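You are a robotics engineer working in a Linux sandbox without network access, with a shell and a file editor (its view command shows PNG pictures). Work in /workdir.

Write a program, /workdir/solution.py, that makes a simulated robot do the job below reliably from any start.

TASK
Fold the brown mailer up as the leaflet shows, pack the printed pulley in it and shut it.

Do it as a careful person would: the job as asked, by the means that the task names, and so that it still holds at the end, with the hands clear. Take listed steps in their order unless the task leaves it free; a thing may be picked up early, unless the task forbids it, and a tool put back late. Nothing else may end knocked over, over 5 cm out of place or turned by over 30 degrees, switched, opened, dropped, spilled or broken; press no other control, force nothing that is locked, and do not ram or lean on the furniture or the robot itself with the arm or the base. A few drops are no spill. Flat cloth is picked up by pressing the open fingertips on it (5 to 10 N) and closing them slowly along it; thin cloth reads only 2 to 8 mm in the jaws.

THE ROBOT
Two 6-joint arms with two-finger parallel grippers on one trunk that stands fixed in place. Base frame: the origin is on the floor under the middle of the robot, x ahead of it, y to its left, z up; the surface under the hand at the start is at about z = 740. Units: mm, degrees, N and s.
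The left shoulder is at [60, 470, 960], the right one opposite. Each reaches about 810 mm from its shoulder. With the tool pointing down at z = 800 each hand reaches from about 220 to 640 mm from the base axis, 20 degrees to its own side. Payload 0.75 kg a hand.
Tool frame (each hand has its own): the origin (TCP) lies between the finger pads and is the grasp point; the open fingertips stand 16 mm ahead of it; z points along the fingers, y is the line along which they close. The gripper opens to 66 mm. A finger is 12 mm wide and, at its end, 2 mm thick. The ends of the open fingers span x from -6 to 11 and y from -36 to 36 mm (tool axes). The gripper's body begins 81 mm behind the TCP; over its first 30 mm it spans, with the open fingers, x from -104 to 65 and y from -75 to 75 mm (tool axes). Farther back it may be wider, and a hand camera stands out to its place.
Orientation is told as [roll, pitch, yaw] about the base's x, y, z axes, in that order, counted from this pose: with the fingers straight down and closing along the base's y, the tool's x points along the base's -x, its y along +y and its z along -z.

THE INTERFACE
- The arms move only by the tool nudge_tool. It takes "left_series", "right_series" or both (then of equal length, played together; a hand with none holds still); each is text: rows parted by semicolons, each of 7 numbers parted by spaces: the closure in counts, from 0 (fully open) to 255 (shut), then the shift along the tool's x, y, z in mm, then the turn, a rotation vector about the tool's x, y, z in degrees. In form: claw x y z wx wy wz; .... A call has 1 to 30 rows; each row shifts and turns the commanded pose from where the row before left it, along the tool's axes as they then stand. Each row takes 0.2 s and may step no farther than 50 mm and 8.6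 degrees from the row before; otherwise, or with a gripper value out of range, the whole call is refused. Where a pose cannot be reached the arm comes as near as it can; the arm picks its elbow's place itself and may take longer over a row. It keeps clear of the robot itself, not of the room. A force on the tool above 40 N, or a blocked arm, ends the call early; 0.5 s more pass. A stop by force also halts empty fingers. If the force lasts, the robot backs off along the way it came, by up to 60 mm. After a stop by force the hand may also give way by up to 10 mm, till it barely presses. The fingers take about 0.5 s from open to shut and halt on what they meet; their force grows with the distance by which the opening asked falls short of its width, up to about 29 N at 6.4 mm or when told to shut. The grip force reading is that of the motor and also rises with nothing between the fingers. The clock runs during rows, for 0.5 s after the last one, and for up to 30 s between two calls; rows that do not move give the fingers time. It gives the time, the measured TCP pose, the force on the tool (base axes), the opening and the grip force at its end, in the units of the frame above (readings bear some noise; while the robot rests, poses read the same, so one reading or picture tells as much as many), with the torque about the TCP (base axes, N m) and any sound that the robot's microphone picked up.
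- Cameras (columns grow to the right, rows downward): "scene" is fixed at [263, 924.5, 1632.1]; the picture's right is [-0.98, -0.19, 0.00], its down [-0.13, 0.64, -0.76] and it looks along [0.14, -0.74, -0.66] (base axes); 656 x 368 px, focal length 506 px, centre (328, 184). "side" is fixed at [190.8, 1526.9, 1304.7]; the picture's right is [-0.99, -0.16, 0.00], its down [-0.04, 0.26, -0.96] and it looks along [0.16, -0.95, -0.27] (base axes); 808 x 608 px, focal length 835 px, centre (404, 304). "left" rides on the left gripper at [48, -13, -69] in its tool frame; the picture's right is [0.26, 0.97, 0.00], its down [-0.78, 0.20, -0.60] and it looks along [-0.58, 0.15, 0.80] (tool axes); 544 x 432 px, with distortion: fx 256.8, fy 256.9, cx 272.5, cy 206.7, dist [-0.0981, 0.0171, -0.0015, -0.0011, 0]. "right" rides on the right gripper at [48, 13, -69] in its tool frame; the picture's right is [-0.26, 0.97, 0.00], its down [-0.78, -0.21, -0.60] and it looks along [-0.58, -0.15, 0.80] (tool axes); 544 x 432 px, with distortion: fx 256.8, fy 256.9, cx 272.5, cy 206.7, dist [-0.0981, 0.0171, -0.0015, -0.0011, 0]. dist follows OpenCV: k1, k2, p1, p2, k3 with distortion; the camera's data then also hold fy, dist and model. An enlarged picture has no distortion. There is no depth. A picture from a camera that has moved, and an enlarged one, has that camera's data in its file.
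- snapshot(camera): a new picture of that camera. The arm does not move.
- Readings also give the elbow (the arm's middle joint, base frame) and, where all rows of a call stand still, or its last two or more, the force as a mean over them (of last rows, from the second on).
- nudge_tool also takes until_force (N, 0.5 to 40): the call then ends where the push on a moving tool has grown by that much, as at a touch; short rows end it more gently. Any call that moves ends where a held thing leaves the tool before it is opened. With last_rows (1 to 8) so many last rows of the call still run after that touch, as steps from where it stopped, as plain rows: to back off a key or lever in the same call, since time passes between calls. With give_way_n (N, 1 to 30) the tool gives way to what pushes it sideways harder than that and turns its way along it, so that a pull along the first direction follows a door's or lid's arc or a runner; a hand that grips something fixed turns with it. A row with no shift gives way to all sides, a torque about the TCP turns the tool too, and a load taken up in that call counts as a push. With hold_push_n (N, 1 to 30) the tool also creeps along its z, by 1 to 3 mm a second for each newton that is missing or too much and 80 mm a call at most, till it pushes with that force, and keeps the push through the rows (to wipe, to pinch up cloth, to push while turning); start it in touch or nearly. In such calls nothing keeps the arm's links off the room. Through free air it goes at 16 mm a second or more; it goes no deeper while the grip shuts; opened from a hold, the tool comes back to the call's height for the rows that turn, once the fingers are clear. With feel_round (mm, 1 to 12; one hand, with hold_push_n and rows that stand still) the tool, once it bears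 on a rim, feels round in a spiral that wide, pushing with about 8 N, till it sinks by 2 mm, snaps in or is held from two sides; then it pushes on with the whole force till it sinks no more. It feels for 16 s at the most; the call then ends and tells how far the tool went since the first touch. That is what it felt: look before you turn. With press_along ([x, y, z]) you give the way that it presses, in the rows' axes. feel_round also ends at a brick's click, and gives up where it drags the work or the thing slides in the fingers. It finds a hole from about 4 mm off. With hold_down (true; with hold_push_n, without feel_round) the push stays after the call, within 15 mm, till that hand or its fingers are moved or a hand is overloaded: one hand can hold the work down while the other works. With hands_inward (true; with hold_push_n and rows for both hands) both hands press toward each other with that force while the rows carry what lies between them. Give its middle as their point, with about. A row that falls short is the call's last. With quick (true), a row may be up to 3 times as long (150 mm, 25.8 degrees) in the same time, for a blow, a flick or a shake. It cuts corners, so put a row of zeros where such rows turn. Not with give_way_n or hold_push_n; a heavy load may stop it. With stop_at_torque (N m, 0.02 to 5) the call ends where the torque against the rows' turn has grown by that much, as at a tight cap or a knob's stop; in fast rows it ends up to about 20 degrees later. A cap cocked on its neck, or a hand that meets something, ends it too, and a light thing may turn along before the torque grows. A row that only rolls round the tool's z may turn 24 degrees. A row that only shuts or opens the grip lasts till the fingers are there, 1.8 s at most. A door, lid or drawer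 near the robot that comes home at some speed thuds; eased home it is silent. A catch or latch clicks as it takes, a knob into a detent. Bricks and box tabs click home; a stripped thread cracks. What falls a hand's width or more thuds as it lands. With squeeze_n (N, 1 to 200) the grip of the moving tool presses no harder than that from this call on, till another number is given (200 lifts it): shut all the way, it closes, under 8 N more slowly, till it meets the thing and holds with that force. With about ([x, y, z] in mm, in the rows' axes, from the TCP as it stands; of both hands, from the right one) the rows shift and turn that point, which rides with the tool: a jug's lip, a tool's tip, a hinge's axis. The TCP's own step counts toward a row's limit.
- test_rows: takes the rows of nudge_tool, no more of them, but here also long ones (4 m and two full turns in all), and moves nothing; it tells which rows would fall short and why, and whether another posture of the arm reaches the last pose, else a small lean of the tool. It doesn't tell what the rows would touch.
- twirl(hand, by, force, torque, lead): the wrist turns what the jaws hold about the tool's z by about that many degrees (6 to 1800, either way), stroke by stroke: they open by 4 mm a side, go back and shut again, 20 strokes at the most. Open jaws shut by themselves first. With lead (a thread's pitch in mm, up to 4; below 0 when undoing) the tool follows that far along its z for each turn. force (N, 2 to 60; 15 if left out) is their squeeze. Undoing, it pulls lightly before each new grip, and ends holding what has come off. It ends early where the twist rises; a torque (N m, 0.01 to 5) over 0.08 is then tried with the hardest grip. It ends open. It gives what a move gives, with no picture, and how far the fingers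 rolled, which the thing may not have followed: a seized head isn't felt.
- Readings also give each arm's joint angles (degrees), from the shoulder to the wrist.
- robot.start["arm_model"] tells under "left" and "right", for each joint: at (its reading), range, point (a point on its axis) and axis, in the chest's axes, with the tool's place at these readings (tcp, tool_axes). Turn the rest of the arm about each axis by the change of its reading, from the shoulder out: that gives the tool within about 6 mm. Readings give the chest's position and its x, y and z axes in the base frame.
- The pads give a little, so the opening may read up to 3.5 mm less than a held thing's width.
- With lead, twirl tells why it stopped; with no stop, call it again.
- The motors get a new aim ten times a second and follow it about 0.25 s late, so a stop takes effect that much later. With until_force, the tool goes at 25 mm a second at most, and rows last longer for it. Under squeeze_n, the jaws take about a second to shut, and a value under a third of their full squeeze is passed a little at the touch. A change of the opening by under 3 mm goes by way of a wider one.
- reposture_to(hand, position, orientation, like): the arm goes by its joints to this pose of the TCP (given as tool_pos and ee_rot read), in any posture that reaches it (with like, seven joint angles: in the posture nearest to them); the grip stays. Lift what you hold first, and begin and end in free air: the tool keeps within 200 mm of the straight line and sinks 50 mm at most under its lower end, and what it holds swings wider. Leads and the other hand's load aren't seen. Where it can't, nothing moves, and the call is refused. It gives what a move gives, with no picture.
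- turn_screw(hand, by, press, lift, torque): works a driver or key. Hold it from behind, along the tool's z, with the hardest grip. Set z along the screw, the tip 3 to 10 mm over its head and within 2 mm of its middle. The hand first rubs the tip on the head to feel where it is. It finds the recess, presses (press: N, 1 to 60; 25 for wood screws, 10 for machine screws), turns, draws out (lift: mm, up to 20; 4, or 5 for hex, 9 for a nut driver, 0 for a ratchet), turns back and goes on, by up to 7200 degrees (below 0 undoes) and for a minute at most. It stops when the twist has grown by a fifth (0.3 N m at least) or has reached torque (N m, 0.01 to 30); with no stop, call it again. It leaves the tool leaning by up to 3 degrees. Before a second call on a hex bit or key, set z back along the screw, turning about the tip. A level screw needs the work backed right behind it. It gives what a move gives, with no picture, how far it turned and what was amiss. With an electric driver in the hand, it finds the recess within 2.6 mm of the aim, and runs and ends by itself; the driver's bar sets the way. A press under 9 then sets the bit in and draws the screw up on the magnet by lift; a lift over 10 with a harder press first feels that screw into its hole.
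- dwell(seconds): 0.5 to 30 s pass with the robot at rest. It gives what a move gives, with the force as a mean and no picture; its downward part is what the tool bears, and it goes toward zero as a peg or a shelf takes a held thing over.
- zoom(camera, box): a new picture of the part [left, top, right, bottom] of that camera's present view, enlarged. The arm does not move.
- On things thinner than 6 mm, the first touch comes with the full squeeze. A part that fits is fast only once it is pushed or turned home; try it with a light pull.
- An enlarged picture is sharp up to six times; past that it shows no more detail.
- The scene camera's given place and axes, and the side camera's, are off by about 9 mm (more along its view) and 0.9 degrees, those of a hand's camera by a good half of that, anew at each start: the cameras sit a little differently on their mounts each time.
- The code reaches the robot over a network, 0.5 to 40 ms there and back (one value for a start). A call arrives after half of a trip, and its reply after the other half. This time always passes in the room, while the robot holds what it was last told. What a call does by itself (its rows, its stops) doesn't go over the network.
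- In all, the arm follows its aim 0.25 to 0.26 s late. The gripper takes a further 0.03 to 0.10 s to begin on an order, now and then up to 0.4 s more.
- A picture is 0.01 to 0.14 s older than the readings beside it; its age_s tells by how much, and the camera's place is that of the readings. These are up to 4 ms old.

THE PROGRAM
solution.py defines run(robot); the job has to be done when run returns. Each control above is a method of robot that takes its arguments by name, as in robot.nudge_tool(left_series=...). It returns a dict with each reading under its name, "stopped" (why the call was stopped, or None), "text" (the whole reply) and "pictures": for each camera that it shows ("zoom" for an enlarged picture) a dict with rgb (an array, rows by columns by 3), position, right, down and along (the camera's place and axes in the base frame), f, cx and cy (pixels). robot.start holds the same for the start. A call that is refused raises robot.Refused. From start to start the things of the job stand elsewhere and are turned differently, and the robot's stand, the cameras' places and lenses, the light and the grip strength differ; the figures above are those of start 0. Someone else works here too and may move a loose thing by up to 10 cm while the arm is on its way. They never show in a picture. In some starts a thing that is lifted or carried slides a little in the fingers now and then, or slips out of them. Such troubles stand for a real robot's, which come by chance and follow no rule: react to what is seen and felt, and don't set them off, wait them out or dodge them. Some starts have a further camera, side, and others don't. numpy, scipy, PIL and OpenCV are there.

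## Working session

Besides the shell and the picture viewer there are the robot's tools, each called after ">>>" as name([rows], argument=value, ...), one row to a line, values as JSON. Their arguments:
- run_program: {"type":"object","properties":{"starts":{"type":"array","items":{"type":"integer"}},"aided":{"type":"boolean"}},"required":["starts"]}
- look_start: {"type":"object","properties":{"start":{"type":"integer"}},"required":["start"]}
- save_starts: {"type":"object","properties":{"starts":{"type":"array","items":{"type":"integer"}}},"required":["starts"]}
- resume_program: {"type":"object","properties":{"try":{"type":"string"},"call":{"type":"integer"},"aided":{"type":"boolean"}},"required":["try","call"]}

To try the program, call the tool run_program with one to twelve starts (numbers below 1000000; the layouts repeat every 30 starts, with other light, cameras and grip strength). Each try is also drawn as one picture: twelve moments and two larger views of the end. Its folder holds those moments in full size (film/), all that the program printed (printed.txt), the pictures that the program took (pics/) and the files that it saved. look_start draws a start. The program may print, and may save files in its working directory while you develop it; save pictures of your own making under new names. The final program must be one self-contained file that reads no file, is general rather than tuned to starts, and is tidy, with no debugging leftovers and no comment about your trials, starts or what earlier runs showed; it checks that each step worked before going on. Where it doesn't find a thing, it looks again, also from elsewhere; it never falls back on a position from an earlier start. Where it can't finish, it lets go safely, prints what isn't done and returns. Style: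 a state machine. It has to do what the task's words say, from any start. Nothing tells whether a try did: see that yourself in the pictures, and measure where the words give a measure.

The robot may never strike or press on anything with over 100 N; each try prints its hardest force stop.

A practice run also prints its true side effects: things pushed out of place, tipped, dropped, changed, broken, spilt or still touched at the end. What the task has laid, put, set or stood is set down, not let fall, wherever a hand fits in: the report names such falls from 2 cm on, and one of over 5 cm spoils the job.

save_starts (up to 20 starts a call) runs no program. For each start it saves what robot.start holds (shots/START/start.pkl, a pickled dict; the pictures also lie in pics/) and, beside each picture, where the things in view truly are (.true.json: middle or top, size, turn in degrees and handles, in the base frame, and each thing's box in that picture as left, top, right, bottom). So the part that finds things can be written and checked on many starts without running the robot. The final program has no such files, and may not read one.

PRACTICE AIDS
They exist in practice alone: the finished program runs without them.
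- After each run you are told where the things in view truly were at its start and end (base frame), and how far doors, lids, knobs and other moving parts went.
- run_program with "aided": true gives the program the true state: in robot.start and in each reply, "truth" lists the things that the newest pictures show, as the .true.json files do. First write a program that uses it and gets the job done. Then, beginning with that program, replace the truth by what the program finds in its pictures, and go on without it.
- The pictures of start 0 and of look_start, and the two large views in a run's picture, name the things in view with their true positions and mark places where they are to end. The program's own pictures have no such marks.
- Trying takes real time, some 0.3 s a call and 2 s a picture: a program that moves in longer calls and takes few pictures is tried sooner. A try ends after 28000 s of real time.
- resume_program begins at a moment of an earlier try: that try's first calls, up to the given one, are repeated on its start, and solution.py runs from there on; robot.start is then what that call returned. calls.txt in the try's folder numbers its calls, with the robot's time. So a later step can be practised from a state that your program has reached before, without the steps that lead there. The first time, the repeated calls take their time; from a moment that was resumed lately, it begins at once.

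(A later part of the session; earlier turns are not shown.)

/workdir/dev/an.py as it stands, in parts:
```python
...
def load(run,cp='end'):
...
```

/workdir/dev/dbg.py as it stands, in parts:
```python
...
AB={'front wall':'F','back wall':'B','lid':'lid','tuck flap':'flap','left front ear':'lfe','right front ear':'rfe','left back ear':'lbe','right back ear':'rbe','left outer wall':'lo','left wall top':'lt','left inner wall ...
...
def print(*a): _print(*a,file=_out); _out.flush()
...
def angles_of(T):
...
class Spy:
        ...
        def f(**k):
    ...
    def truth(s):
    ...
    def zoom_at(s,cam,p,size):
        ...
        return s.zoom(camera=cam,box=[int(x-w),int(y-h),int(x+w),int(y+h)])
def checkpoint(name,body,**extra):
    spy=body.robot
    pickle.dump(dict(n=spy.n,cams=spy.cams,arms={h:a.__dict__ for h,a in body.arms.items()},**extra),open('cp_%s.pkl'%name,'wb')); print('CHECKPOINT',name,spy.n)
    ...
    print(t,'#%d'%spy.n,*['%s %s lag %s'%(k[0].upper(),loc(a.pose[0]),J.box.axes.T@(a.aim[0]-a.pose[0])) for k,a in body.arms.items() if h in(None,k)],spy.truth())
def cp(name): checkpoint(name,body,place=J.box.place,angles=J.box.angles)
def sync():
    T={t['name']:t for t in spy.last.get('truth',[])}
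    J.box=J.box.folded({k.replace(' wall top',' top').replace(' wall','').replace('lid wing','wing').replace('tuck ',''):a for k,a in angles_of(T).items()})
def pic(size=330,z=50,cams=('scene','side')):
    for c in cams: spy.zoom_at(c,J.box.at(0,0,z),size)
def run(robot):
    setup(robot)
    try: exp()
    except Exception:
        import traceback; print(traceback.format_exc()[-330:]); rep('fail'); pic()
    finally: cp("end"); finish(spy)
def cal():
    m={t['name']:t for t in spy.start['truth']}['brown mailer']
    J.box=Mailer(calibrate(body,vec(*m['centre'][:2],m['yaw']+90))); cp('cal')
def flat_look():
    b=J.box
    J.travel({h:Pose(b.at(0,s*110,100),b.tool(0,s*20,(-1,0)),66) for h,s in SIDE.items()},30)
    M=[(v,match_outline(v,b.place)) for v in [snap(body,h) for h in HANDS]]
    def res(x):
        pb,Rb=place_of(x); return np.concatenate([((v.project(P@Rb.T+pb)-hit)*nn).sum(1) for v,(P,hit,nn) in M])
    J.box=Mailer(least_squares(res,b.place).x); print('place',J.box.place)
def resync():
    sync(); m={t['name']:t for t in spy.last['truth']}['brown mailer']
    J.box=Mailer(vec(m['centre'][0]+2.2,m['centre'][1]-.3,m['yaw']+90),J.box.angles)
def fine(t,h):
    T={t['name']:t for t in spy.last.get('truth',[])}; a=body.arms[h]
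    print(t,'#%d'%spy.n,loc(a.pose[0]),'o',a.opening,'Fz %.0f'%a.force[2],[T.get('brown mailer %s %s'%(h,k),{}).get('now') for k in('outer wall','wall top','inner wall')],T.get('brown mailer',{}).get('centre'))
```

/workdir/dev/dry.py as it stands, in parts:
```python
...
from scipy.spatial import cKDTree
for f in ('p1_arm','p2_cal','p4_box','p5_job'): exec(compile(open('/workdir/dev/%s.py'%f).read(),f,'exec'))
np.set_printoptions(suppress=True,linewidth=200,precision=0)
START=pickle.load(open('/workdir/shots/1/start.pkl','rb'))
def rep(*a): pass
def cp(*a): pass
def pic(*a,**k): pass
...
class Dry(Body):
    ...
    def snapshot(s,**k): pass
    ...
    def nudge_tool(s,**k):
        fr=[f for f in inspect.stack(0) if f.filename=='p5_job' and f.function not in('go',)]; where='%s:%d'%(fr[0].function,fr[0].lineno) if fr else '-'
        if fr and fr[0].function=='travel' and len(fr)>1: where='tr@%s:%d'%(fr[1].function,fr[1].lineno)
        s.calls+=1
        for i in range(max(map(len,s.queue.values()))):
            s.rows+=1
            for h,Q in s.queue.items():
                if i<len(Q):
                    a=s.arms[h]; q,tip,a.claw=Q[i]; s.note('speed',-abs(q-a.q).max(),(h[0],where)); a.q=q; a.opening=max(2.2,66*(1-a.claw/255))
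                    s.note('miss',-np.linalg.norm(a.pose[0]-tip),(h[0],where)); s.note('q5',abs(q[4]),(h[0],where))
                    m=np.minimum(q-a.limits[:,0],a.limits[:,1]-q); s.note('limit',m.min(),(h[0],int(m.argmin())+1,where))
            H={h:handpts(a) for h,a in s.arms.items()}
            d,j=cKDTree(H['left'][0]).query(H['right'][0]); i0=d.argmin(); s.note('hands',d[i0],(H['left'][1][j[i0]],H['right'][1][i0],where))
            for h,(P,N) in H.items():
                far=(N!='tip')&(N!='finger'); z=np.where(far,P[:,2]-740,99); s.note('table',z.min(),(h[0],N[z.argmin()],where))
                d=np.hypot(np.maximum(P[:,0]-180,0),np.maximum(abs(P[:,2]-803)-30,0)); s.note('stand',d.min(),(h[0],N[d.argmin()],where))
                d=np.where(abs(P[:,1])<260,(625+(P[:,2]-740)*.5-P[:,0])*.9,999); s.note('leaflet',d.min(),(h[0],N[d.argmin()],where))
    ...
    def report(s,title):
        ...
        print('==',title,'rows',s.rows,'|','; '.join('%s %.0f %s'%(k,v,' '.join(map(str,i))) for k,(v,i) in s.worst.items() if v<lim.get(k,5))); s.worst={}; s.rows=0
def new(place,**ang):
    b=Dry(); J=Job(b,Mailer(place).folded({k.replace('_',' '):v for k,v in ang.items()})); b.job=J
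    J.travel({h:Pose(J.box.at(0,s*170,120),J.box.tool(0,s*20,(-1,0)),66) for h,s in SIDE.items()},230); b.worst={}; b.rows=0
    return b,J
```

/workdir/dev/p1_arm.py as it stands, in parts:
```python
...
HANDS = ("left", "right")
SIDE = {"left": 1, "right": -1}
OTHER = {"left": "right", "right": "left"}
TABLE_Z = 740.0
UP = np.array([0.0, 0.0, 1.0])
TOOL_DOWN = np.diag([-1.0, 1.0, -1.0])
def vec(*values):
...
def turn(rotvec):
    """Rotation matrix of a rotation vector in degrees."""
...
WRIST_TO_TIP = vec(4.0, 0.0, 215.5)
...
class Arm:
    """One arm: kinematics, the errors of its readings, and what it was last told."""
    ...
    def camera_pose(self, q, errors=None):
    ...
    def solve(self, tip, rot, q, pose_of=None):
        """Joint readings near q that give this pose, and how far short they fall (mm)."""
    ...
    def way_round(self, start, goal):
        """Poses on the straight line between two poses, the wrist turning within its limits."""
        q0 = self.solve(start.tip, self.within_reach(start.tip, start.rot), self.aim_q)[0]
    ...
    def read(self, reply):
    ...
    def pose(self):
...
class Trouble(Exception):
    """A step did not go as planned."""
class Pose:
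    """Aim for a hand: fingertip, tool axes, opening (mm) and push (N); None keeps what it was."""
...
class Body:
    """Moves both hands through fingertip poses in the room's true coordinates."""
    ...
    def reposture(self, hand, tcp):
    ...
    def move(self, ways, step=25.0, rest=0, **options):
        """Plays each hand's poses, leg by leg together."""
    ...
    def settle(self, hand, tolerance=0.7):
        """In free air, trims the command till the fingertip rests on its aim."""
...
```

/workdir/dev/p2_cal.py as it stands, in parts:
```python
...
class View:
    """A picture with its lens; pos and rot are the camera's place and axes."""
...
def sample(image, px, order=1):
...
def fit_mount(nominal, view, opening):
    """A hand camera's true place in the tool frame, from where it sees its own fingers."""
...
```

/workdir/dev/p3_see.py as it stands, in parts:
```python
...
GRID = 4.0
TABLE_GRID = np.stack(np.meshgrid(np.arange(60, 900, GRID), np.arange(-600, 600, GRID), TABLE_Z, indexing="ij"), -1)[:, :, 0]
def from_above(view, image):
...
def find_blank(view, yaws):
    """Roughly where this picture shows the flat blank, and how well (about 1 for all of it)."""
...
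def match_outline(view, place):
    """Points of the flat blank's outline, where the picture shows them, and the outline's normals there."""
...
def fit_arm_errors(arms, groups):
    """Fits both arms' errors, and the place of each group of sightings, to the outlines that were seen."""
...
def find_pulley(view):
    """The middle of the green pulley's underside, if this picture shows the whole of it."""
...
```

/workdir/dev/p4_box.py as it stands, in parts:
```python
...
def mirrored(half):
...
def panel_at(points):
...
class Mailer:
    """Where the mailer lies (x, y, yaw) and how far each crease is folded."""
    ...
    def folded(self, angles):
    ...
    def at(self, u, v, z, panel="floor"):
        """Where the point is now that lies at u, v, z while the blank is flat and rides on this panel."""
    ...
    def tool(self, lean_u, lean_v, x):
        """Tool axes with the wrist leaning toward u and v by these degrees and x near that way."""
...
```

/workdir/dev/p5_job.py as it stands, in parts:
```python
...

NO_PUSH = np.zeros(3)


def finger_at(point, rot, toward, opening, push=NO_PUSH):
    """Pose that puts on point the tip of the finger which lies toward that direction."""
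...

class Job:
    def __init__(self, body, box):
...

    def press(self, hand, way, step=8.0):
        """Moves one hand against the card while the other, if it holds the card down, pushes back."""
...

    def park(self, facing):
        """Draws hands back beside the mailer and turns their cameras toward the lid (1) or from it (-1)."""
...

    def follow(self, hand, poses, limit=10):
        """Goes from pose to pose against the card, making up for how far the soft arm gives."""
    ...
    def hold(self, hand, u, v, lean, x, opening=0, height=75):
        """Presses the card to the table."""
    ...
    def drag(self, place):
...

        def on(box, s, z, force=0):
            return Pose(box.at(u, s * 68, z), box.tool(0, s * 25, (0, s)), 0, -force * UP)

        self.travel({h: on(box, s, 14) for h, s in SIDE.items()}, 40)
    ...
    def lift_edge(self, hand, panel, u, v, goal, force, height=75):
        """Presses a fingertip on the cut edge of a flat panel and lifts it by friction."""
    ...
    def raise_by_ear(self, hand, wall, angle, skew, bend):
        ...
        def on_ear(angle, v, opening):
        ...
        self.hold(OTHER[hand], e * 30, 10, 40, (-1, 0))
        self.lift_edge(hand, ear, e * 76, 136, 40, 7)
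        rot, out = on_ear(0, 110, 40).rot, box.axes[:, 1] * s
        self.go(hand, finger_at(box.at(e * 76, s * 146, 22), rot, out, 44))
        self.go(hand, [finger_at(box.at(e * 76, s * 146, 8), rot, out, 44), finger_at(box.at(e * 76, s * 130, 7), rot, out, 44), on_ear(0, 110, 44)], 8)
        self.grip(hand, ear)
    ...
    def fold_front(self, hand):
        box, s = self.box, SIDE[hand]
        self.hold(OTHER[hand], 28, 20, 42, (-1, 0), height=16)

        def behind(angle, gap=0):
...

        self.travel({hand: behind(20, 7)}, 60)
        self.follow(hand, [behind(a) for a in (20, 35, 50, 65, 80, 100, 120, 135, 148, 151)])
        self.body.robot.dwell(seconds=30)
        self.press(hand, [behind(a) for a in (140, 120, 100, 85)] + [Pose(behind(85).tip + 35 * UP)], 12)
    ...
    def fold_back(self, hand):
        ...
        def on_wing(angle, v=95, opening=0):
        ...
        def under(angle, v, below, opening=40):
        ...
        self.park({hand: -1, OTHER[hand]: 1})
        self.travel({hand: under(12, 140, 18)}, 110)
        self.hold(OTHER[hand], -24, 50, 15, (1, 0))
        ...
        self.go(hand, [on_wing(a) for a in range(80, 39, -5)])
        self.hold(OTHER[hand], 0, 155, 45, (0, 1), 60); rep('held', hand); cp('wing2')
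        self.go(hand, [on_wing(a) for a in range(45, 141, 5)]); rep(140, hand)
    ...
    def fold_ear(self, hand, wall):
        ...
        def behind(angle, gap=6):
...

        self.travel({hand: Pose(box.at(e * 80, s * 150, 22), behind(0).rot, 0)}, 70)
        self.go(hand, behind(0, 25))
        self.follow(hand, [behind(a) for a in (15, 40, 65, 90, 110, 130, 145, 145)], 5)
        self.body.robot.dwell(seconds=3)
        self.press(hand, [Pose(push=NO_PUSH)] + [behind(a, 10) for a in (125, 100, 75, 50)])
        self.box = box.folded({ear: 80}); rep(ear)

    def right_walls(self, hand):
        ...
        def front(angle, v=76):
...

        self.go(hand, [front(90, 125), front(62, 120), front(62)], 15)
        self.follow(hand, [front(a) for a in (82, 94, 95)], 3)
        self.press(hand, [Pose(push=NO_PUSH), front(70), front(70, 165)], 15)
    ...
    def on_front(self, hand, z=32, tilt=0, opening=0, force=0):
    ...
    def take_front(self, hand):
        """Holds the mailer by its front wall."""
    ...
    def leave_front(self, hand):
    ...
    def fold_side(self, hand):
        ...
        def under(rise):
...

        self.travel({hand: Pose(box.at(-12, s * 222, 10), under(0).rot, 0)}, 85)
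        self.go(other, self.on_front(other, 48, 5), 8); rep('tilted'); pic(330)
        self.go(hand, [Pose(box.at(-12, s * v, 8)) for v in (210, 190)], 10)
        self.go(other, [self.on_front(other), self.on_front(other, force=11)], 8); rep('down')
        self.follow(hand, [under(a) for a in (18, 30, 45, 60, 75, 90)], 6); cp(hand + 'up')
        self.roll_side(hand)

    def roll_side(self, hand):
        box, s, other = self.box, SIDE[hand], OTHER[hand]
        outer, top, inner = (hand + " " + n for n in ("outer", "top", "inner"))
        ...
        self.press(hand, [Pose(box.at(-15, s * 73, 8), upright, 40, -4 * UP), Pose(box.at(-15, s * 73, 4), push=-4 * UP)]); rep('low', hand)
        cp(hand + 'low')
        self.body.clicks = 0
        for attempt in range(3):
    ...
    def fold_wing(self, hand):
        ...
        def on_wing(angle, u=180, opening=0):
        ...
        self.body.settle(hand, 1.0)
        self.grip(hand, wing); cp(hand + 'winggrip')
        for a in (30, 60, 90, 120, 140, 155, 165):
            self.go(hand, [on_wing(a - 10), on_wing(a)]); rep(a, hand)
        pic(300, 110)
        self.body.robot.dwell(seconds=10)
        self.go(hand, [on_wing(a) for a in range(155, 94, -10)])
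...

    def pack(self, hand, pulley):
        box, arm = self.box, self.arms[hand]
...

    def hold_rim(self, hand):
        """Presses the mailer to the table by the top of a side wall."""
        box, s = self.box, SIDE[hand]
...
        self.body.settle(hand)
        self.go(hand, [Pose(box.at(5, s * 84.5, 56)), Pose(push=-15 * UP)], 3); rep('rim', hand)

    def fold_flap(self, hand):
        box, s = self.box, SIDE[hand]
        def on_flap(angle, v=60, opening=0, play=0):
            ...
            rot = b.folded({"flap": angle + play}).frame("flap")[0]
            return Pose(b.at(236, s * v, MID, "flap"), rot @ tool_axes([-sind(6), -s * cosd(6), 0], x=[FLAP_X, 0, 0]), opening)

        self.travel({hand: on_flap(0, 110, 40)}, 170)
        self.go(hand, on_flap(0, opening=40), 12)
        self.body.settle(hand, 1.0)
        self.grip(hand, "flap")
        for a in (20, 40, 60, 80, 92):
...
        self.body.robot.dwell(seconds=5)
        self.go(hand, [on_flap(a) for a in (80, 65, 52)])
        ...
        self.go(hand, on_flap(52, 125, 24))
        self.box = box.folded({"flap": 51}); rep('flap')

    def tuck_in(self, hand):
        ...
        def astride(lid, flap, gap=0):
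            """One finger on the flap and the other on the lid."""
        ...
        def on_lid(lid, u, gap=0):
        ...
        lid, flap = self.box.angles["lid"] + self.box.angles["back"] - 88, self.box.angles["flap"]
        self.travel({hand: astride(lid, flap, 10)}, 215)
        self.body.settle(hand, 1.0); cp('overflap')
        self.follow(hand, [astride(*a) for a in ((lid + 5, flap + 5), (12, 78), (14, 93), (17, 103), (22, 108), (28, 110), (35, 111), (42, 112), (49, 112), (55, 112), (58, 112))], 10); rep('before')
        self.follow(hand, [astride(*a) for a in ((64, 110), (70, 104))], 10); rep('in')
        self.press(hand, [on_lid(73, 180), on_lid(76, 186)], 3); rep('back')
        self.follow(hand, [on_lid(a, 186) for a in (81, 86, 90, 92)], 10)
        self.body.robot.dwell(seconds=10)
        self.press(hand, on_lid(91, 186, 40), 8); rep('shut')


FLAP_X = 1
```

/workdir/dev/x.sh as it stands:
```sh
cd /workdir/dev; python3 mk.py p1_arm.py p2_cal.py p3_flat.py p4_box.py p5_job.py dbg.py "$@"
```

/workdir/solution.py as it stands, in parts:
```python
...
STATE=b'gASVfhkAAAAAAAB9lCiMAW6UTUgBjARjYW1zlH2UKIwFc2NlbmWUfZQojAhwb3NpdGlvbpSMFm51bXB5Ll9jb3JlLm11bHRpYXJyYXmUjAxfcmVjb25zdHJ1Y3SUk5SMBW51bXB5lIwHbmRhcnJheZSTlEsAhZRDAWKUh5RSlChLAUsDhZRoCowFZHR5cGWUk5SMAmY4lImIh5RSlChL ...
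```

View /workdir/pics/m.png

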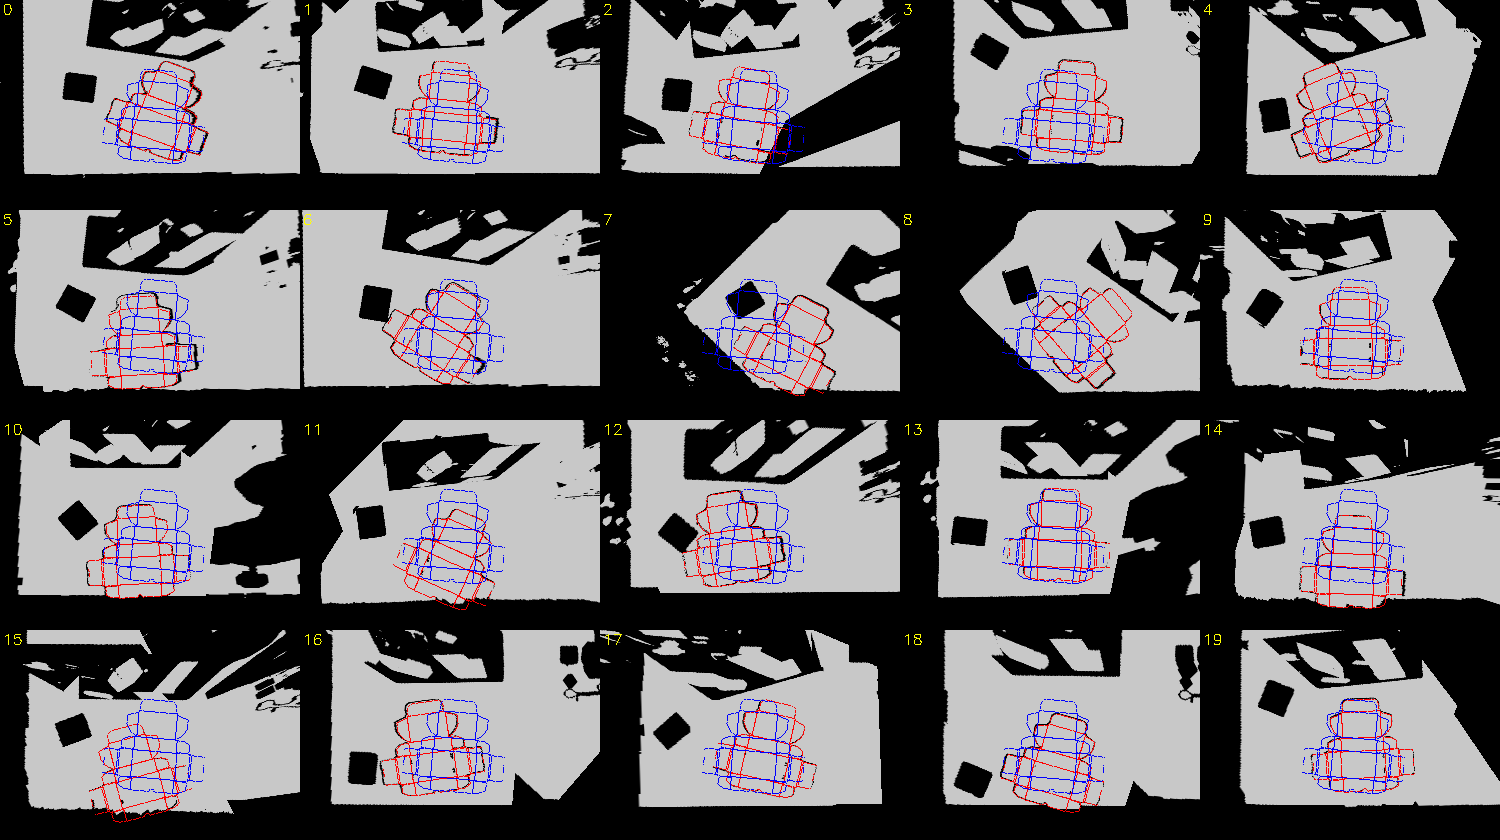

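```bash
cd /workdir/dev; python3 - <<'E'
import re
s=open('p5_job.py').read()
a=s.index("class Job:"); b=s.index("    def press(")
s=s[:a]+'''class Hands:
    """The steps of the job. Each starts with both hands above the mailer, which lies as self.box tells."""

    def __init__(self, body):
        self.body, self.arms, self.box = body, body.arms, None

    def go(self, hand, way, step=25.0, rest=0, **options):
        self.body.move({hand: way}, step, rest, **options)

    def travel(self, goals, height=HIGH):
        """Brings hands to their poses: up to at least this height over the table, across and down."""
        ways = {}
        for hand, goal in goals.items():
            arm = self.arms[hand]
            level = max(arm.aim[0][2], goal.tip[2], TABLE_Z + height)
            start = Pose(vec(*arm.aim[0][:2], level), arm.aim[1])
            above = Pose(vec(*goal.tip[:2], level), goal.rot, goal.opening)
            ways[hand] = [Pose(push=NO_PUSH), start] + arm.way_round(start, above) + [goal]
            arm.trim = np.zeros(6)
        self.body.move(ways, 30)

'''+s[b:]
s=s.replace("NO_PUSH = np.zeros(3)\n","NO_PUSH = np.zeros(3)\nHIGH = 232                                      # the fingertips pass over the upright lid\n")
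a=s.index("    def park("); b=s.index("    def follow(")
s=s[:a]+s[b:]
s=re.sub(r"        self.park\(.*\n","",s)
s=s.replace('''        def on(box, s, z, force=0):
            return Pose(box.at(u, s * 68, z), box.tool(0, s * 25, (0, s)), 0, -force * UP)
''','''        def on(box, s, z, force=0):
            return Pose(box.at(u, s * 68, z), Mailer(box.place / 3).tool(0, s * 25, (0, s)), 0, -force * UP)
''')
# ear may be up already
s=s.replace('''        self.lift_edge(hand, ear, e * 76, 136, 40, 7)
        rot, out = on_ear(0, 110, 40).rot, box.axes[:, 1] * s
        self.go(hand, finger_at(box.at(e * 76, s * 146, 22), rot, out, 44))
''','''        if box.at(e * 76, s * 136, 0, ear)[2] < TABLE_Z + 13:
            self.lift_edge(hand, ear, e * 76, 136, 40, 7)
        rot, out = on_ear(0, 110, 40).rot, box.axes[:, 1] * s
        self.travel({hand: finger_at(box.at(e * 76, s * 146, 22), rot, out, 44)}, 22)
''')
s=s.replace('''        self.hold(OTHER[hand], 28, 20, 42, (-1, 0), height=16)
''','''        self.hold(OTHER[hand], 28, 20, 42, (-1, 0))
''')
s=s.replace('''        self.travel({hand: behind(20, 7)}, 60)
        self.follow(hand, [behind(a) for a in (20, 35, 50, 65, 80, 100, 120, 135, 148, 151)])
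''','''        start = box.angles["front"]
        self.travel({hand: behind(start, 8)})
        self.follow(hand, [behind(a) for a in (start, 35, 50, 65, 80, 100, 120, 135, 145, 146) if a >= start])
''')
s=s.replace("self.travel({hand: under(12, 140, 18)}, 110)","self.travel({hand: under(12, 140, 18)})")
s=s.replace('''        self.travel({hand: Pose(box.at(e * 80, s * 150, 22), behind(0).rot, 0)}, 70)
''','''        self.travel({hand: Pose(box.at(e * 80, s * 155, 22), behind(0).rot, 0)}, 70)
''')
s=s.replace('''[behind(a, 10) for a in (125, 100, 75, 50)])
''','''[behind(a, 10) for a in (125, 100, 75, 50)])
        self.go(hand, Pose(box.at(e * 25, s * 160, 40)))
''')
s=s.replace('''        self.go(hand, [front(90, 125), front(62, 120), front(62)], 15)
''','''        self.travel({hand: front(62, 160)}, 40)
        self.go(hand, front(62), 15)
''')
s=s.replace('''        self.travel({hand: Pose(box.at(-12, s * 222, 10), under(0).rot, 0)}, 85)
        self.go(other, self.on_front(other, 48, 5), 8); rep('tilted'); pic(330)
''','''        self.take_front(other)
        self.travel({hand: Pose(box.at(-12, s * 222, 10), under(0).rot, 0)})
        self.go(other, self.on_front(other, 50, 6), 8); rep('tilted')
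''')
s=s.replace('''; cp(hand + 'up')
        self.roll_side(hand)
''','''
        self.roll_side(hand)
        self.leave_front(other)
''').replace("        cp(hand + 'low')\n","").replace("; cp(hand + 'winggrip')","").replace("        pic(300, 110)\n","").replace("; cp('wing2')","").replace("; cp('overflap')","").replace("; pic()","")
s=s.replace('''        for a in (30, 60, 90, 120, 140, 155, 165):
            self.go(hand, [on_wing(a - 10), on_wing(a)]); rep(a, hand)
''','''        self.go(hand, [on_wing(a) for a in np.linspace(0, 165, 25)]); rep('peak', hand)
''')
s=s.replace('''        for a in (20, 40, 60, 80, 92):
            self.go(hand, [on_flap(a - 10, play=4), on_flap(a, play=4)]); rep('%d o%g' % (a, self.arms[hand].opening), hand)
''','''        self.go(hand, [on_flap(a, play=4) for a in np.linspace(0, 91, 16)]); rep('peak', hand)
''').replace("FLAP_X, 0, 0","1, 0, 0").replace("\n\nFLAP_X = 1\n","")
s=s.replace('''        self.travel({hand: on_flap(0, 110, 40)}, 170)
''','''        self.hold_rim(OTHER[hand])
        self.travel({hand: on_flap(0, 130, 40)})
''')
s=s.replace('''        self.travel({hand: astride(lid, flap, 10)}, 215)
''','''        self.hold_rim(OTHER[hand])
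        self.travel({hand: astride(lid, flap, 10)})
''')
s=s.replace('''        self.press(hand, [on_lid(73, 180), on_lid(76, 186)], 3); rep('back')
        self.follow(hand, [on_lid(a, 186) for a in (81, 86, 90, 92)], 10)
''','''        self.follow(hand, [on_lid(*a) for a in ((73, 176), (77, 186), (82, 186), (87, 186), (90, 186), (91, 186))], 10)
''')
s=s.replace('''        self.travel({hand: Pose(box.at(5, s * 84.5, 66), box.tool(0, s * 48, (-1, 0)), 0)}, 80)
''','''        self.travel({hand: Pose(box.at(5, s * 120, 80), box.tool(0, s * 48, (-1, 0)), 0)})
        self.go(hand, Pose(box.at(5, s * 85.5, 66)))
''').replace("s * 84.5, 56","s * 85.5, 56")
s=s.replace('''    def fold_flap(''','''    def leave_rim(self, hand):
        self.go(hand, [Pose(push=NO_PUSH), Pose(self.box.at(5, SIDE[hand] * 88, 70)), Pose(self.box.at(5, SIDE[hand] * 130, 90))], 12)

    def fold_flap(''')
s=s.replace('''        self.box = box.folded({"flap": 51})''','''        self.leave_rim(OTHER[hand])
        self.box = box.folded({"flap": 51})''')
s=s.replace('''8); rep('shut')
''','''8); rep('shut')
        self.leave_rim(OTHER[hand])
        self.box = box.folded({"lid": 90, "flap": 90})
''')
# pack
a=s.index("    def pack("); b=s.index("    def hold_rim")
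s=s[:a]+'''    def over_pulley(self, hand, pulley, height):
        """The pose, this far above its grasp, from which the hand takes the pulley most easily."""
        arm, laid = self.arms[hand], self.box.tool(-33, 0, (-1, 0))

        def ease(rot):
            q, miss = arm.solve(pulley, rot, np.r_[arm.aim_q[:3], 0, 60, 0])
            stretch = np.linalg.norm(pulley - rot @ WRIST_TO_TIP - arm.shoulder)
            return min(q[4], 35) - abs(q[3]) / 20 - miss - max(0, stretch - 560)

        rot = max((turn([0, 0, yaw]) @ laid for yaw in range(-90, 91, 15)), key=ease)
        return Pose(pulley + rot @ vec(0, 0, 9) + (22 + height) * UP, rot, 66)

    def pack(self, hand, pulley):
        box, arm = self.box, self.arms[hand]
        laid = box.tool(-33, 0, (-1, 0))
        grasp = laid @ vec(0, 0, 9) + 22 * UP
        on_pulley = pulley + arm.aim[1] @ vec(0, 0, 9) + 22 * UP
        self.go(hand, Pose(on_pulley + 25 * UP))
        self.go(hand, Pose(on_pulley), 8)
        self.body.settle(hand)
        self.go(hand, Pose(opening=0), rest=3); rep('pulley %g' % arm.opening, hand)
        if arm.opening < 15:
            raise Trouble("the pulley is not in the grip")
        self.travel({hand: Pose(box.at(-20, SIDE[hand] * 170, 95), laid)}, 60)
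        self.go(hand, [Pose(box.at(u, 0, z) + grasp) for u, z in ((-32, 75), (-8, 65), (5, 25))]); rep('over %g' % arm.opening, hand)
        self.go(hand, [Pose(box.at(5, 0, 4) + grasp), Pose(push=-2 * UP)], 5)
        if arm.opening < 15:
            raise Trouble("the pulley slipped out of the grip")
        self.go(hand, Pose(opening=64, push=NO_PUSH), rest=3)
        self.go(hand, [Pose(box.at(-5, 0, 50)), Pose(box.at(-32, 0, 90))], 15); rep('packed', hand)

'''+s[b:]
open('p5_job.py','w').write(s)
E
cat > p6_run.py <<'E'


# ---------------------------------------------------------------- the state machine

# Hand poses for learning the arms' errors: ahead, aside and above the blank (mm); lean, pitch, yaw.
CALIBRATION_POSES = ((0, 110, 180, 15, 0, 0), (60, 100, 110, 35, 15, 50), (-20, 110, 80, 10, -10, 90),
                     (0, 70, 60, 45, 0, 70), (60, 100, 50, 25, 15, 0), (-10, 120, 60, 15, 10, -50),
                     (40, 100, 70, 20, 0, 170))
BEST_PLACE = vec(360, -15, -5)


class Job(Hands):
    def __init__(self, robot):
        super().__init__(Body(robot))
        self.robot = robot
        self.fixed = [camera for camera in ("scene", "side") if camera in robot.start["pictures"]]
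        self.groups, self.work, self.pulley, self.packed = [], None, None, False
        self.tries = {}

    # ---- seeing

    def snap(self, camera):
        view = View(self.robot.snapshot(camera=camera)["pictures"][camera])
        if camera in HANDS:
            arm = self.arms[camera]
            if arm.mount is None:
                nominal = arm.read_rot.T @ (view.pos - arm.read_tcp), arm.read_rot.T @ view.rot
                arm.mount, share = fit_mount(nominal, view, arm.opening); print('mount', share)
            view.hand, view.q = camera, arm.q.copy()
            view.pos, view.rot = arm.camera_pose(arm.q)
        keep(self, camera, view)
        return view

    def survey(self):
        """Finds the flat blank."""
        for hand in HANDS:
            self.body.reposture(hand, [330, SIDE[hand] * 230, 980])
        for x, y in ((330, -20), (400, -120), (400, 80)):
            self.travel({h: Pose(vec(x, y + s * 130, TABLE_Z + 260), turn([-s * 12, 0, 0]) @ TOOL_DOWN, 66) for h, s in SIDE.items()})
            place, score = max((find_blank(self.snap(camera), range(-180, 180, 6)) for camera in self.fixed + list(HANDS)), key=lambda f: f[1])
            if score > 0.55:
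                self.box = Mailer(place)
                return
        raise Trouble("the flat mailer is not to be seen")

    def calibrate(self, poses):
        """Learns the errors of the arms' readings from how the hand cameras see the flat blank."""
        place, sightings = self.box.place.copy(), []
        self.groups.append((place, sightings))
        for goals in poses:
            self.travel(goals, 0)
            for hand in HANDS:
                view = self.snap(hand)
                seen, score = find_blank(view, place[2] + np.arange(-12, 13, 3))
                match = match_outline(view, seen if len(sightings) < 4 and len(self.groups) == 1 and score > 0.4 else place)
                if match:
                    sightings.append((view, match))
            misfit = fit_arm_errors(self.arms, self.groups); print('cal', place.round(1).tolist(), misfit.round(2))
        self.box = Mailer(place)

    def calibration_poses(self):
        middle = vec(np.clip(self.box.place[0], 330, 380), np.clip(self.box.place[1], -70, 40), TABLE_Z)
        return [{h: Pose(middle + vec(u, s * v, z), turn([-s * lean, 0, 0]) @ turn([0, -pitch, 0]) @ turn([0, 0, -s * yaw]) @ TOOL_DOWN, 66)
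                 for h, s in SIDE.items()} for u, v, z, lean, pitch, yaw in CALIBRATION_POSES]

    def look_poses(self):
        box = Mailer(self.work)
        return {h: Pose(box.at(-55, s * 165, HIGH), box.tool(-2, s * 15, (-0.4, s * 0.9)), 66) for h, s in SIDE.items()}

    def look(self):
        self.travel(self.look_poses())
        views = [self.snap(hand) for hand in HANDS]
        looked(self, views)

    def choose_place(self):
        self.work = BEST_PLACE

    def fold_ears(self, hand):
        if hand == "right":
            self.hold("left", 0, 155, 45, (0, 1), 60)
        else:
            self.hold("right", 0, 155, 45, (0, 1), 60)
        for wall in ("back", "front"):
            if self.box.angles["%s %s ear" % (hand, wall)] < 72:
                self.fold_ear(hand, wall)

    def straighten(self):
        self.hold("right", 0, 155, 45, (0, 1), 60)
        self.right_walls("left")

    def fetch_pulley(self):
        hand = "left"
        found = [p for p in (find_pulley(self.snap(camera)) for camera in self.fixed) if p is not None]
        pulley = found[0]
        for height in (130, 50, 50, 50):
            self.travel({hand: self.over_pulley(hand, pulley, height)}, 0)
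            seen = find_pulley(self.snap(hand)); print('pulley', seen)
            if seen is None:
                raise Trouble("the pulley is not where it was")
            moved, pulley = np.linalg.norm(seen - pulley), seen
            if height == 50 and moved < 6:
                break
        self.pack(hand, pulley)
        self.packed = True

    def next_step(self):
        """The first step of the leaflet that is not done yet: its name, method and arguments."""
        a = self.box.angles
        steps = [
            (a["front"] > 16, "raise the front wall", self.raise_by_ear, "left", "front", 50, 15, 55),
            (a["front"] > 76, "fold the front wall", self.fold_front, "left"),
            (a["back"] > 8, "raise the back wall", self.raise_by_ear, "left", "back", 46, 27, 55),
            (a["back"] > 72, "fold the back wall", self.fold_back, "right")]
        steps += [(min(a[h + " front ear"], a[h + " back ear"]) > 72, "fold the %s ears" % h, self.fold_ears, h) for h in HANDS[::-1]]
        steps += [(min(a["front"], a["back"]) > 85 or a["left inner"] > 70, "straighten the walls", self.straighten)]
        steps += [(a[h + " outer"] > 85, "roll the %s side" % h, self.fold_side, h) for h in HANDS]
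        steps += [(a[h + " wing"] > 86, "fold the %s wing" % h, self.fold_wing, h) for h in HANDS[::-1]]
        steps += [(self.packed, "pack the pulley", self.fetch_pulley),
                  (a["flap"] > 40, "fold the flap", self.fold_flap, "left"),
                  (a["lid"] + a["back"] > 175, "shut the lid", self.tuck_in, "left")]
        return next((step for done, *step in steps if not done), None)
E
python3 - <<'E'
s=open('/workdir/dev/dry.py').read()
s=s.replace("('p1_arm','p2_cal','p4_box','p5_job')","('p1_arm','p4_box','p2_cal','p3_see','p5_job','p6_run')").replace("f.filename=='p5_job'","f.filename in('p5_job','p6_run')").replace("not in('go',)","not in('go','press','follow')")
s=s[:s.index("def new(")]+'''def new(place,**ang):
    b=Dry(); J=Job.__new__(Job); Hands.__init__(J,b); J.box=Mailer(place).folded({k.replace('_',' '):v for k,v in ang.items()}); b.job=J; J.work=vec(*place); J.packed=False
    J.travel(J.look_poses()); b.worst={}; b.rows=0
    return b,J
'''
s=s.replace("            for h,(P,N) in H.items():\n","            for h,(P,N) in H.items():\n                LOW.append(((P[P[:,2]<775]-s.job.box.at(0,0,0))@s.job.box.axes,where))\n")
s=s.replace("def rep(*a)","LOW=[]\ndef rep(*a)").replace("a.opening=max(2.2,","a.opening=max(47 if 'pack' in where else 2.2,")
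open('/workdir/dev/dry.py','w').write(s)
E
cat > t.py <<'E'
from dry import *
import dry
for place in eval(sys.argv[1]):
    b,J=new(place); print('#####',place)
    if len(sys.argv)>2:
        for g in J.calibration_poses(): J.travel(g,0)
        J.travel(J.look_poses()); b.report('cal')
    while (st:=J.next_step()):
        name,f,*args=st
        if 'pulley' in name:
            p=vec(520,290,744); J.travel({'left':J.over_pulley('left',p,50)},0); J.pack('left',p); J.packed=True
        else: f(*args)
        if 'raise' in name: J.box=J.box.folded({args[1]:22 if args[1]=='front' else 12})
        if 'straight' in name: J.box=J.box.folded({'front':88,'back':88})
        b.worst={k:v for k,v in b.worst.items() if not('>' in k and v[1][0] in('tip','finger') and not v[1][1].startswith('tr@'))}
        b.report(name); J.travel(J.look_poses()); b.report(' look')
pickle.dump(LOW,open('/tmp/low.pkl','wb'))
E
sed -i "s/        print('==',title,'rows',s.rows,'|',\(.*\)); s.worst={}; s.rows=0/        o=\1\n        if o: print(title,'|',o)\n        s.worst={}/" dry.py; time python3 t.py "[(360,-15,-5)]" cal
```

```text
##### (360, -15, -5)
raise the front wall | speed -26 l raise_by_ear:129; q5 13 l raise_by_ear:134
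 look | q5 13 l travel:33
raise the back wall | limit 5 l 2 raise_by_ear:127
fold the back wall | table 10 r rail fold_back:169; stand 21 r cam fold_back:176
fold the right ears | table 12 r rail fold_ear:191; stand 18 r cam tr@fold_ear:190; R>right wing 4 rail fold_ear:192
fold the left ears | table 12 l rail fold_ear:191; L>left wing 4 rail fold_ear:192
roll the left side | hands 21 rail cam roll_side:265
roll the right side | hands 21 cam rail roll_side:265
fold the left wing | stand 21 r mount fold_wing:290; R>right wing 4 cam fold_wing:290
real	0m46.121s
user	0m44.804s
sys	0m1.503s
```

```bash
cd /workdir/dev; python3 - <<'E'
import pickle,numpy as np
L=pickle.load(open('/tmp/low.pkl','rb')); D={}
for P,w in L:
    if 'pack' in w: continue
    for s in(1,-1):
        Q=P[(s*P[:,1]>200)|(P[:,0]>255)&(s*P[:,1]>0)]
        if len(Q): D.setdefault((w,s),[]).append(Q)
for k,v in D.items():
    Q=np.vstack(v); print(k,Q.min(0).round(),Q.max(0).round(),'low',Q[Q[:,2].argmin()].round())
E
(python3 t.py "[(360,-70,-5)]" > /tmp/a.txt &  python3 t.py "[(385,-170,-12)]" > /tmp/b.txt; wait; cat /tmp/a.txt /tmp/b.txt)
```

```text
('raise_by_ear:127', 1) [124. 203.  35.] [150. 214.  35.] low [124. 203.  35.]
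('raise_by_ear:135', 1) [110. 208.  20.] [152. 235.  35.] low [146. 224.  20.]
('tr@fold_back:167', -1) [ 154. -277.   10.] [ 209. -200.   35.] low [ 159. -253.   10.]
('tr@hold:55', -1) [ -22. -277.   10.] [ 209. -200.   35.] low [ 159. -253.   10.]
('hold:56', -1) [ -54. -277.   10.] [ 209. -200.   35.] low [ 159. -253.   10.]
('fold_back:169', -1) [ 154. -268.   10.] [ 211. -200.   35.] low [ 159. -216.   10.]
('tr@hold:55', 1) [-22. 256.  31.] [ 22. 256.  31.] low [-22. 256.  31.]
('hold:56', 1) [-54. 204.  20.] [ 54. 264.  32.] low [ 22. 256.  20.]
('fold_back:175', 1) [-54. 204.  20.] [ 54. 264.  32.] low [ 22. 256.  20.]
('fold_back:176', 1) [-54. 204.  20.] [ 54. 264.  32.] low [ 22. 256.  20.]
('fold_back:176', -1) [-116. -237.   22.] [ -85. -201.   35.] low [ -90. -212.   22.]
('fold_back:178', 1) [-54. 204.  20.] [ 54. 264.  32.] low [ 22. 256.  20.]
('fold_back:178', -1) [-116. -237.   22.] [ -85. -201.   35.] low [ -90. -212.   22.]
('fold_back:179', 1) [-54. 204.  20.] [ 54. 264.  32.] low [ 22. 256.  20.]
('fold_back:180', 1) [-54. 204.  20.] [ 54. 264.  32.] low [ 22. 256.  20.]
('travel:33', 1) [-54. 204.  20.] [ 54. 264.  32.] low [ 22. 256.  20.]
('tr@fold_ear:190', 1) [-96. 204.  20.] [114. 289.  33.] low [ 22. 256.  20.]
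('tr@fold_ear:190', -1) [ -96. -289.   20.] [ 114. -204.   33.] low [ -22. -256.   20.]
('fold_ear:191', 1) [-98. 204.  12.] [117. 284.  34.] low [ 67. 247.  12.]
('fold_ear:191', -1) [ -98. -284.   12.] [ 117. -204.   34.] low [  67. -247.   12.]
('fold_ear:192', 1) [-90. 201.  13.] [109. 270.  35.] low [ 59. 247.  13.]
('fold_ear:192', -1) [ -90. -270.   13.] [ 109. -201.   35.] low [ 109. -247.   13.]
('fold_ear:194', 1) [-54. 200.  18.] [ 68. 264.  35.] low [-49. 241.  18.]
('fold_ear:194', -1) [ -54. -264.   18.] [  68. -200.   35.] low [ -49. -241.   18.]
('fold_ear:195', 1) [-54. 204.  20.] [ 64. 264.  32.] low [ 22. 256.  20.]
('fold_ear:195', -1) [ -54. -264.   20.] [  64. -204.   32.] low [ -22. -256.   20.]
('travel:33', -1) [ -54. -264.   20.] [  54. -204.   32.] low [ -22. -256.   20.]
('tr@right_walls:208', -1) [ -54. -264.   20.] [  54. -204.   32.] low [ -22. -256.   20.]
('tr@right_walls:208', 1) [-96. 283.  29.] [-46. 283.  29.] low [-96. 283.  29.]
('right_walls:209', 1) [-96. 213.  29.] [-46. 269.  29.] low [-96. 213.  29.]
('right_walls:209', -1) [ -54. -264.   20.] [  54. -204.   32.] low [ -22. -256.   20.]
('right_walls:210', -1) [ -54. -264.   20.] [  54. -204.   32.] low [ -22. -256.   20.]
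('right_walls:211', -1) [ -54. -264.   20.] [  54. -204.   32.] low [ -22. -256.   20.]
('right_walls:211', 1) [-92. 213.  32.] [-42. 288.  32.] low [-92. 213.  32.]
('right_walls:212', -1) [ -54. -264.   20.] [  54. -204.   32.] low [ -22. -256.   20.]
('right_walls:213', -1) [ -54. -264.   20.] [  54. -204.   32.] low [ -22. -256.   20.]
('right_walls:214', -1) [ -54. -264.   20.] [  54. -204.   32.] low [ -22. -256.   20.]
('tr@fold_side:243', 1) [-32. 218.   6.] [ 15. 331.  35.] low [-10. 226.   6.]
('fold_side:244', 1) [-32. 218.   6.] [ 15. 331.  35.] low [-10. 226.   6.]
('fold_side:245', 1) [-32. 200.   4.] [ 15. 325.  35.] low [-10. 200.   4.]
('fold_side:246', 1) [-32. 201.   9.] [ 15. 299.  35.] low [ -6. 201.   9.]
('fold_side:247', 1) [-32. 201.  18.] [ 11. 289.  35.] low [ -5. 202.  18.]
('tr@fold_side:243', -1) [ -32. -331.    6.] [  15. -218.   35.] low [ -10. -226.    6.]
('fold_side:244', -1) [ -32. -331.    6.] [  15. -218.   35.] low [ -10. -226.    6.]
('fold_side:245', -1) [ -32. -325.    4.] [  15. -200.   35.] low [ -10. -200.    4.]
('fold_side:246', -1) [ -32. -299.    9.] [  15. -201.   35.] low [  -6. -201.    9.]
('fold_side:247', -1) [ -32. -289.   18.] [  11. -201.   35.] low [  -5. -202.   18.]
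##### (360, -70, -5)
raise the front wall | speed -34 l raise_by_ear:129; q5 9 l raise_by_ear:127
 look | q5 10 l travel:33
raise the back wall | limit 2 l 2 raise_by_ear:135
fold the back wall | table 10 r rail fold_back:169; stand 21 r cam fold_back:176
fold the right ears | table 12 r rail fold_ear:191; stand 18 r cam tr@fold_ear:190; R>right wing 4 rail fold_ear:192
fold the left ears | table 12 l rail fold_ear:191; L>left wing 4 rail fold_ear:192
roll the left side | hands 21 rail cam roll_side:265
roll the right side | limit 2 r 6 roll_side:261; hands 21 cam rail roll_side:265
fold the left wing | stand 21 r mount fold_wing:290; R>right wing 4 cam fold_wing:290
##### (385, -170, -12)
raise the front wall | limit 3 l 2 raise_by_ear:129
raise the back wall | miss -5 l raise_by_ear:135; limit 0 l 2 raise_by_ear:135
fold the back wall | limit 5 l 2 hold:56; table 10 r rail fold_back:169; stand 24 r rail fold_back:176
fold the right ears | table 12 r rail fold_ear:191; stand 15 r cam tr@fold_ear:190; R>right wing 4 rail fold_ear:192
fold the left ears | miss -14 l fold_ear:191; limit 0 l 2 tr@fold_ear:190; L>left wing 5 mount fold_ear:192
straighten the walls | limit 5 l 2 right_walls:212
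roll the left side | limit 5 l 2 roll_side:265
roll the right side | limit 0 r 6 fold_side:247; hands 21 cam rail roll_side:265
fold the left wing | R>right wing 4 cam fold_wing:290
pack the pulley | limit 1 l 2 pack:330
fold the flap | limit 4 l 2 fold_flap:360
shut the lid | q5 13 l tr@tuck_in:386; L>flap 0 tip tr@tuck_in:386; L>left wing 0 rail tuck_in:388
```

```bash
cd /workdir/dev; cat >> p3_see.py <<'E'


def room_on_table(views, place):
    """For each cell of the table grid, how far (mm) it lies inside the free part of the table."""
    free = panel_at((TABLE_GRID - Mailer(place).at(0, 0, 0)) @ turn([0, 0, place[2]])) >= 0
    for view in views:
        bare = (np.abs(view.tint) < 0.17) & (view.robot == 0) & (view.green < 0.1)
        free |= from_above(view, cv2.erode(bare.astype(np.uint8), np.ones((2, 2)))) > 0.9
    free = cv2.morphologyEx(free.astype(np.uint8), cv2.MORPH_CLOSE, np.ones((5, 5)))
    return GRID * (cv2.distanceTransform(free, cv2.DIST_L2, 5) - cv2.distanceTransform(1 - free, cv2.DIST_L2, 5))


def best_work_place(room, pulley):
    """The place where both arms reach the mailer best and neither it nor the hands meet other things."""
    blank = np.array(mirrored([(-112, 90), (-80, 150), (-50, 205), (50, 205), (80, 150), (195, 128), (262, 60), (264, 0)]))
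    hands = np.array(mirrored([(-85, 255), (0, 262), (95, 255)]) + [(150, 220), (185, -275)])
    camera = np.array([(-85, 285), (-10, 325), (95, 285)])
    spots = np.stack(np.meshgrid(np.arange(340, 421, 4), np.arange(-220, 21, 5)), -1).reshape(-1, 1, 2)
    found = []

    def crowding(points):
        return np.maximum(-sample(room, (points - TABLE_GRID[0, 0, :2])[..., ::-1] / GRID), 0)

    for yaw in range(-29, 5, 3):
        axes = turn([0, 0, yaw])[:2, :2].T
        cost = (((spots[:, 0] - vec(364, -20)) / vec(14, 35)) ** 2).sum(1) + ((yaw + 5) / 4) ** 2
        cost += crowding(spots + blank @ axes).sum(1) * 0.4 + np.minimum(crowding(spots + hands @ axes), 30).sum(1) * 0.1
        cost += np.maximum(50 - np.linalg.norm(spots + camera @ axes - pulley[:2], axis=2), 0).sum(1) * 0.15
        found.append((cost.min(), vec(*spots[cost.argmin(), 0], yaw)))
    return min(found, key=lambda f: f[0])[1]
E
python3 - <<'E'
s=open('p6_run.py').read()
s=s.replace('''        self.work = BEST_PLACE
''','''        for view in self.views:
            view.pos, view.rot = self.arms[view.hand].camera_pose(view.q) if view.hand else (view.pos, view.rot)
        ordered = sorted(self.views, key=lambda view: view.hand is None)
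        self.pulley = next((p for p in map(find_pulley, ordered) if p is not None), None)
        room = room_on_table([view for view in self.views if view.hand], self.box.place); dump('room', room)
        self.work = best_work_place(room, self.pulley); print('work', self.work, self.pulley)
''').replace("BEST_PLACE = vec(360, -15, -5)\n","").replace("        self.tries = {}\n","        self.tries, self.views = {}, []\n").replace("        keep(self, camera, view)\n","        keep(self, camera, view)\n        if self.work is None:\n            self.views.append(view)\n")
open('p6_run.py','w').write(s)
s=open('dbg.py').read()
s=s[:s.index("def checkpoint(")]+'''def cp(name):
    pickle.dump(dict(n=spy.n,cams=spy.cams,arms={h:a.__dict__ for h,a in body.arms.items()},place=J.box.place,angles=J.box.angles,off=OFF,
        job={k:v for k,v in J.__dict__.items() if k not in('body','arms','box','robot','groups','views')}),open('cp_%s.pkl'%name,'wb'))
OFF=np.zeros(3); KEPT=[]; LOOKS=[]
def setup(robot):
    global body,spy,S,L,R,J,OFF
    S=pickle.loads(base64.b64decode(STATE)) if 'STATE' in globals() else None
    spy=Spy(robot,S['n'] if S else 0)
    if S is None:
        spy.cams={k:{**{a:b for a,b in c.items() if a!='rgb'},'shape':c['rgb'].shape} for k,c in robot.start['pictures'].items()}
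        J=Job(spy); body=J.body
    else:
        body=Body.__new__(Body); body.robot=spy; body.reply=robot.start; body.arms={}; spy.cams=S['cams']; OFF=S['off']
        for h,d in S['arms'].items(): a=Arm.__new__(Arm); a.__dict__.update(d); body.arms[h]=a
        J=Job.__new__(Job); Hands.__init__(J,body); J.__dict__.update(S['job'],robot=spy,groups=[],views=[],box=Mailer(S['place'],S['angles']))
    L,R=body.arms['left'],body.arms['right']
def loc(p): return J.box.axes.T@(p-J.box.at(0,0,0))
def rep(t='',h=None):
    print('  ',t,'#%d'%spy.n,*['%s %s lag %s'%(k[0].upper(),loc(a.pose[0]),J.box.axes.T@(a.aim[0]-a.pose[0])) for k,a in body.arms.items() if h in(None,k)],spy.truth())
def dump(name,x): pickle.dump(x,open(name+'.pkl','wb'))
def keep(job,cam,v): KEPT.append(dict(n=spy.n,cam=cam,q=v.q,pos=v.pos,rot=v.rot))
def true_box(k=3):
    T={t['name']:t for e in spy.log[-k:] for t in e[3].get('truth',[])}; m=T.get('brown mailer')
    if not m: return None
    A={k.replace(' wall top',' top').replace(' wall','').replace('lid wing','wing').replace('tuck ',''):a for k,a in angles_of(T).items()}
    return vec(*m['centre'][:2],m['yaw']+90),A,m['tilt']
SHORT={k.replace(' wall top',' top').replace(' wall','').replace('lid wing','wing').replace('tuck ',''):v for k,v in AB.items()}
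def show(place,A): return '(%.1f %.1f %.1f) '%tuple(place)+' '.join('%s=%.0f'%(v,A[k]) for k,v in SHORT.items() if abs(A.get(k,0))>1.5)
def looked(job,views):
    place,A,tilt=true_box(); LOOKS.append(dict(n=spy.n,prior=(job.box.place,job.box.angles),true=(place,A,tilt),off=OFF))
    job.box=Mailer(place+OFF,{**job.box.angles,**A}); print('LOOK #%d'%spy.n,show(job.box.place,job.box.angles)); cp(spy.n)
    assert tilt<8 and np.linalg.norm(job.box.place-job.work)<60
def pic(size=330,z=50):
    for c in J.fixed: spy.zoom_at(c,J.box.at(0,0,z),size)
def run(robot):
    setup(robot)
    try: exp()
    except Exception:
        import traceback; print('FAIL',traceback.format_exc()[-330:]); rep('fail'); pic()
    finally: dump('log',spy.log); dump('views',(KEPT,LOOKS)); cp("end")
'''
open('dbg.py','w').write(s)
E
cat > e.py <<'E'
def exp():
    global OFF
    if S is None:
        J.survey(); J.calibrate(J.calibration_poses()); print('CAL',show(*true_box()[:2]),show(J.box.place,{})); J.choose_place(); J.drag(J.work)
        P=J.calibration_poses(); J.calibrate([P[0],P[3],J.look_poses()]); OFF=(J.box.place-true_box()[0])*vec(1,1,0); print('CAL',show(*true_box()[:2]),show(J.box.place,{})); cp(spy.n)
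    while (st:=J.next_step()):
        name,f,*args=st; print('STEP',name)
        J.tries[name]=J.tries.get(name,0)+1; assert J.tries[name]<3
        f(*args); J.look()
    print('DONE'); pic(250)
E
echo 'cd /workdir/dev; python3 mk.py p1_arm.py p4_box.py p2_cal.py p3_see.py p5_job.py p6_run.py dbg.py "$@"' > x.sh; sh x.sh e.py; python3 -m pyflakes ../solution.py 2>&1 | head
cat > ../sum.sh <<'E'
cd /workdir; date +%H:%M; for d in $(ls -d runs/* | tail -$1); do echo "=== $d"; grep -E "${2:-^(CAL|STEP|FAIL|DONE|work|mount)}" $d/out.txt | tail -${3:-100} | cut -c1-${4:-170}; done
E
```

```text
python3.13: No module named pyflakes
```

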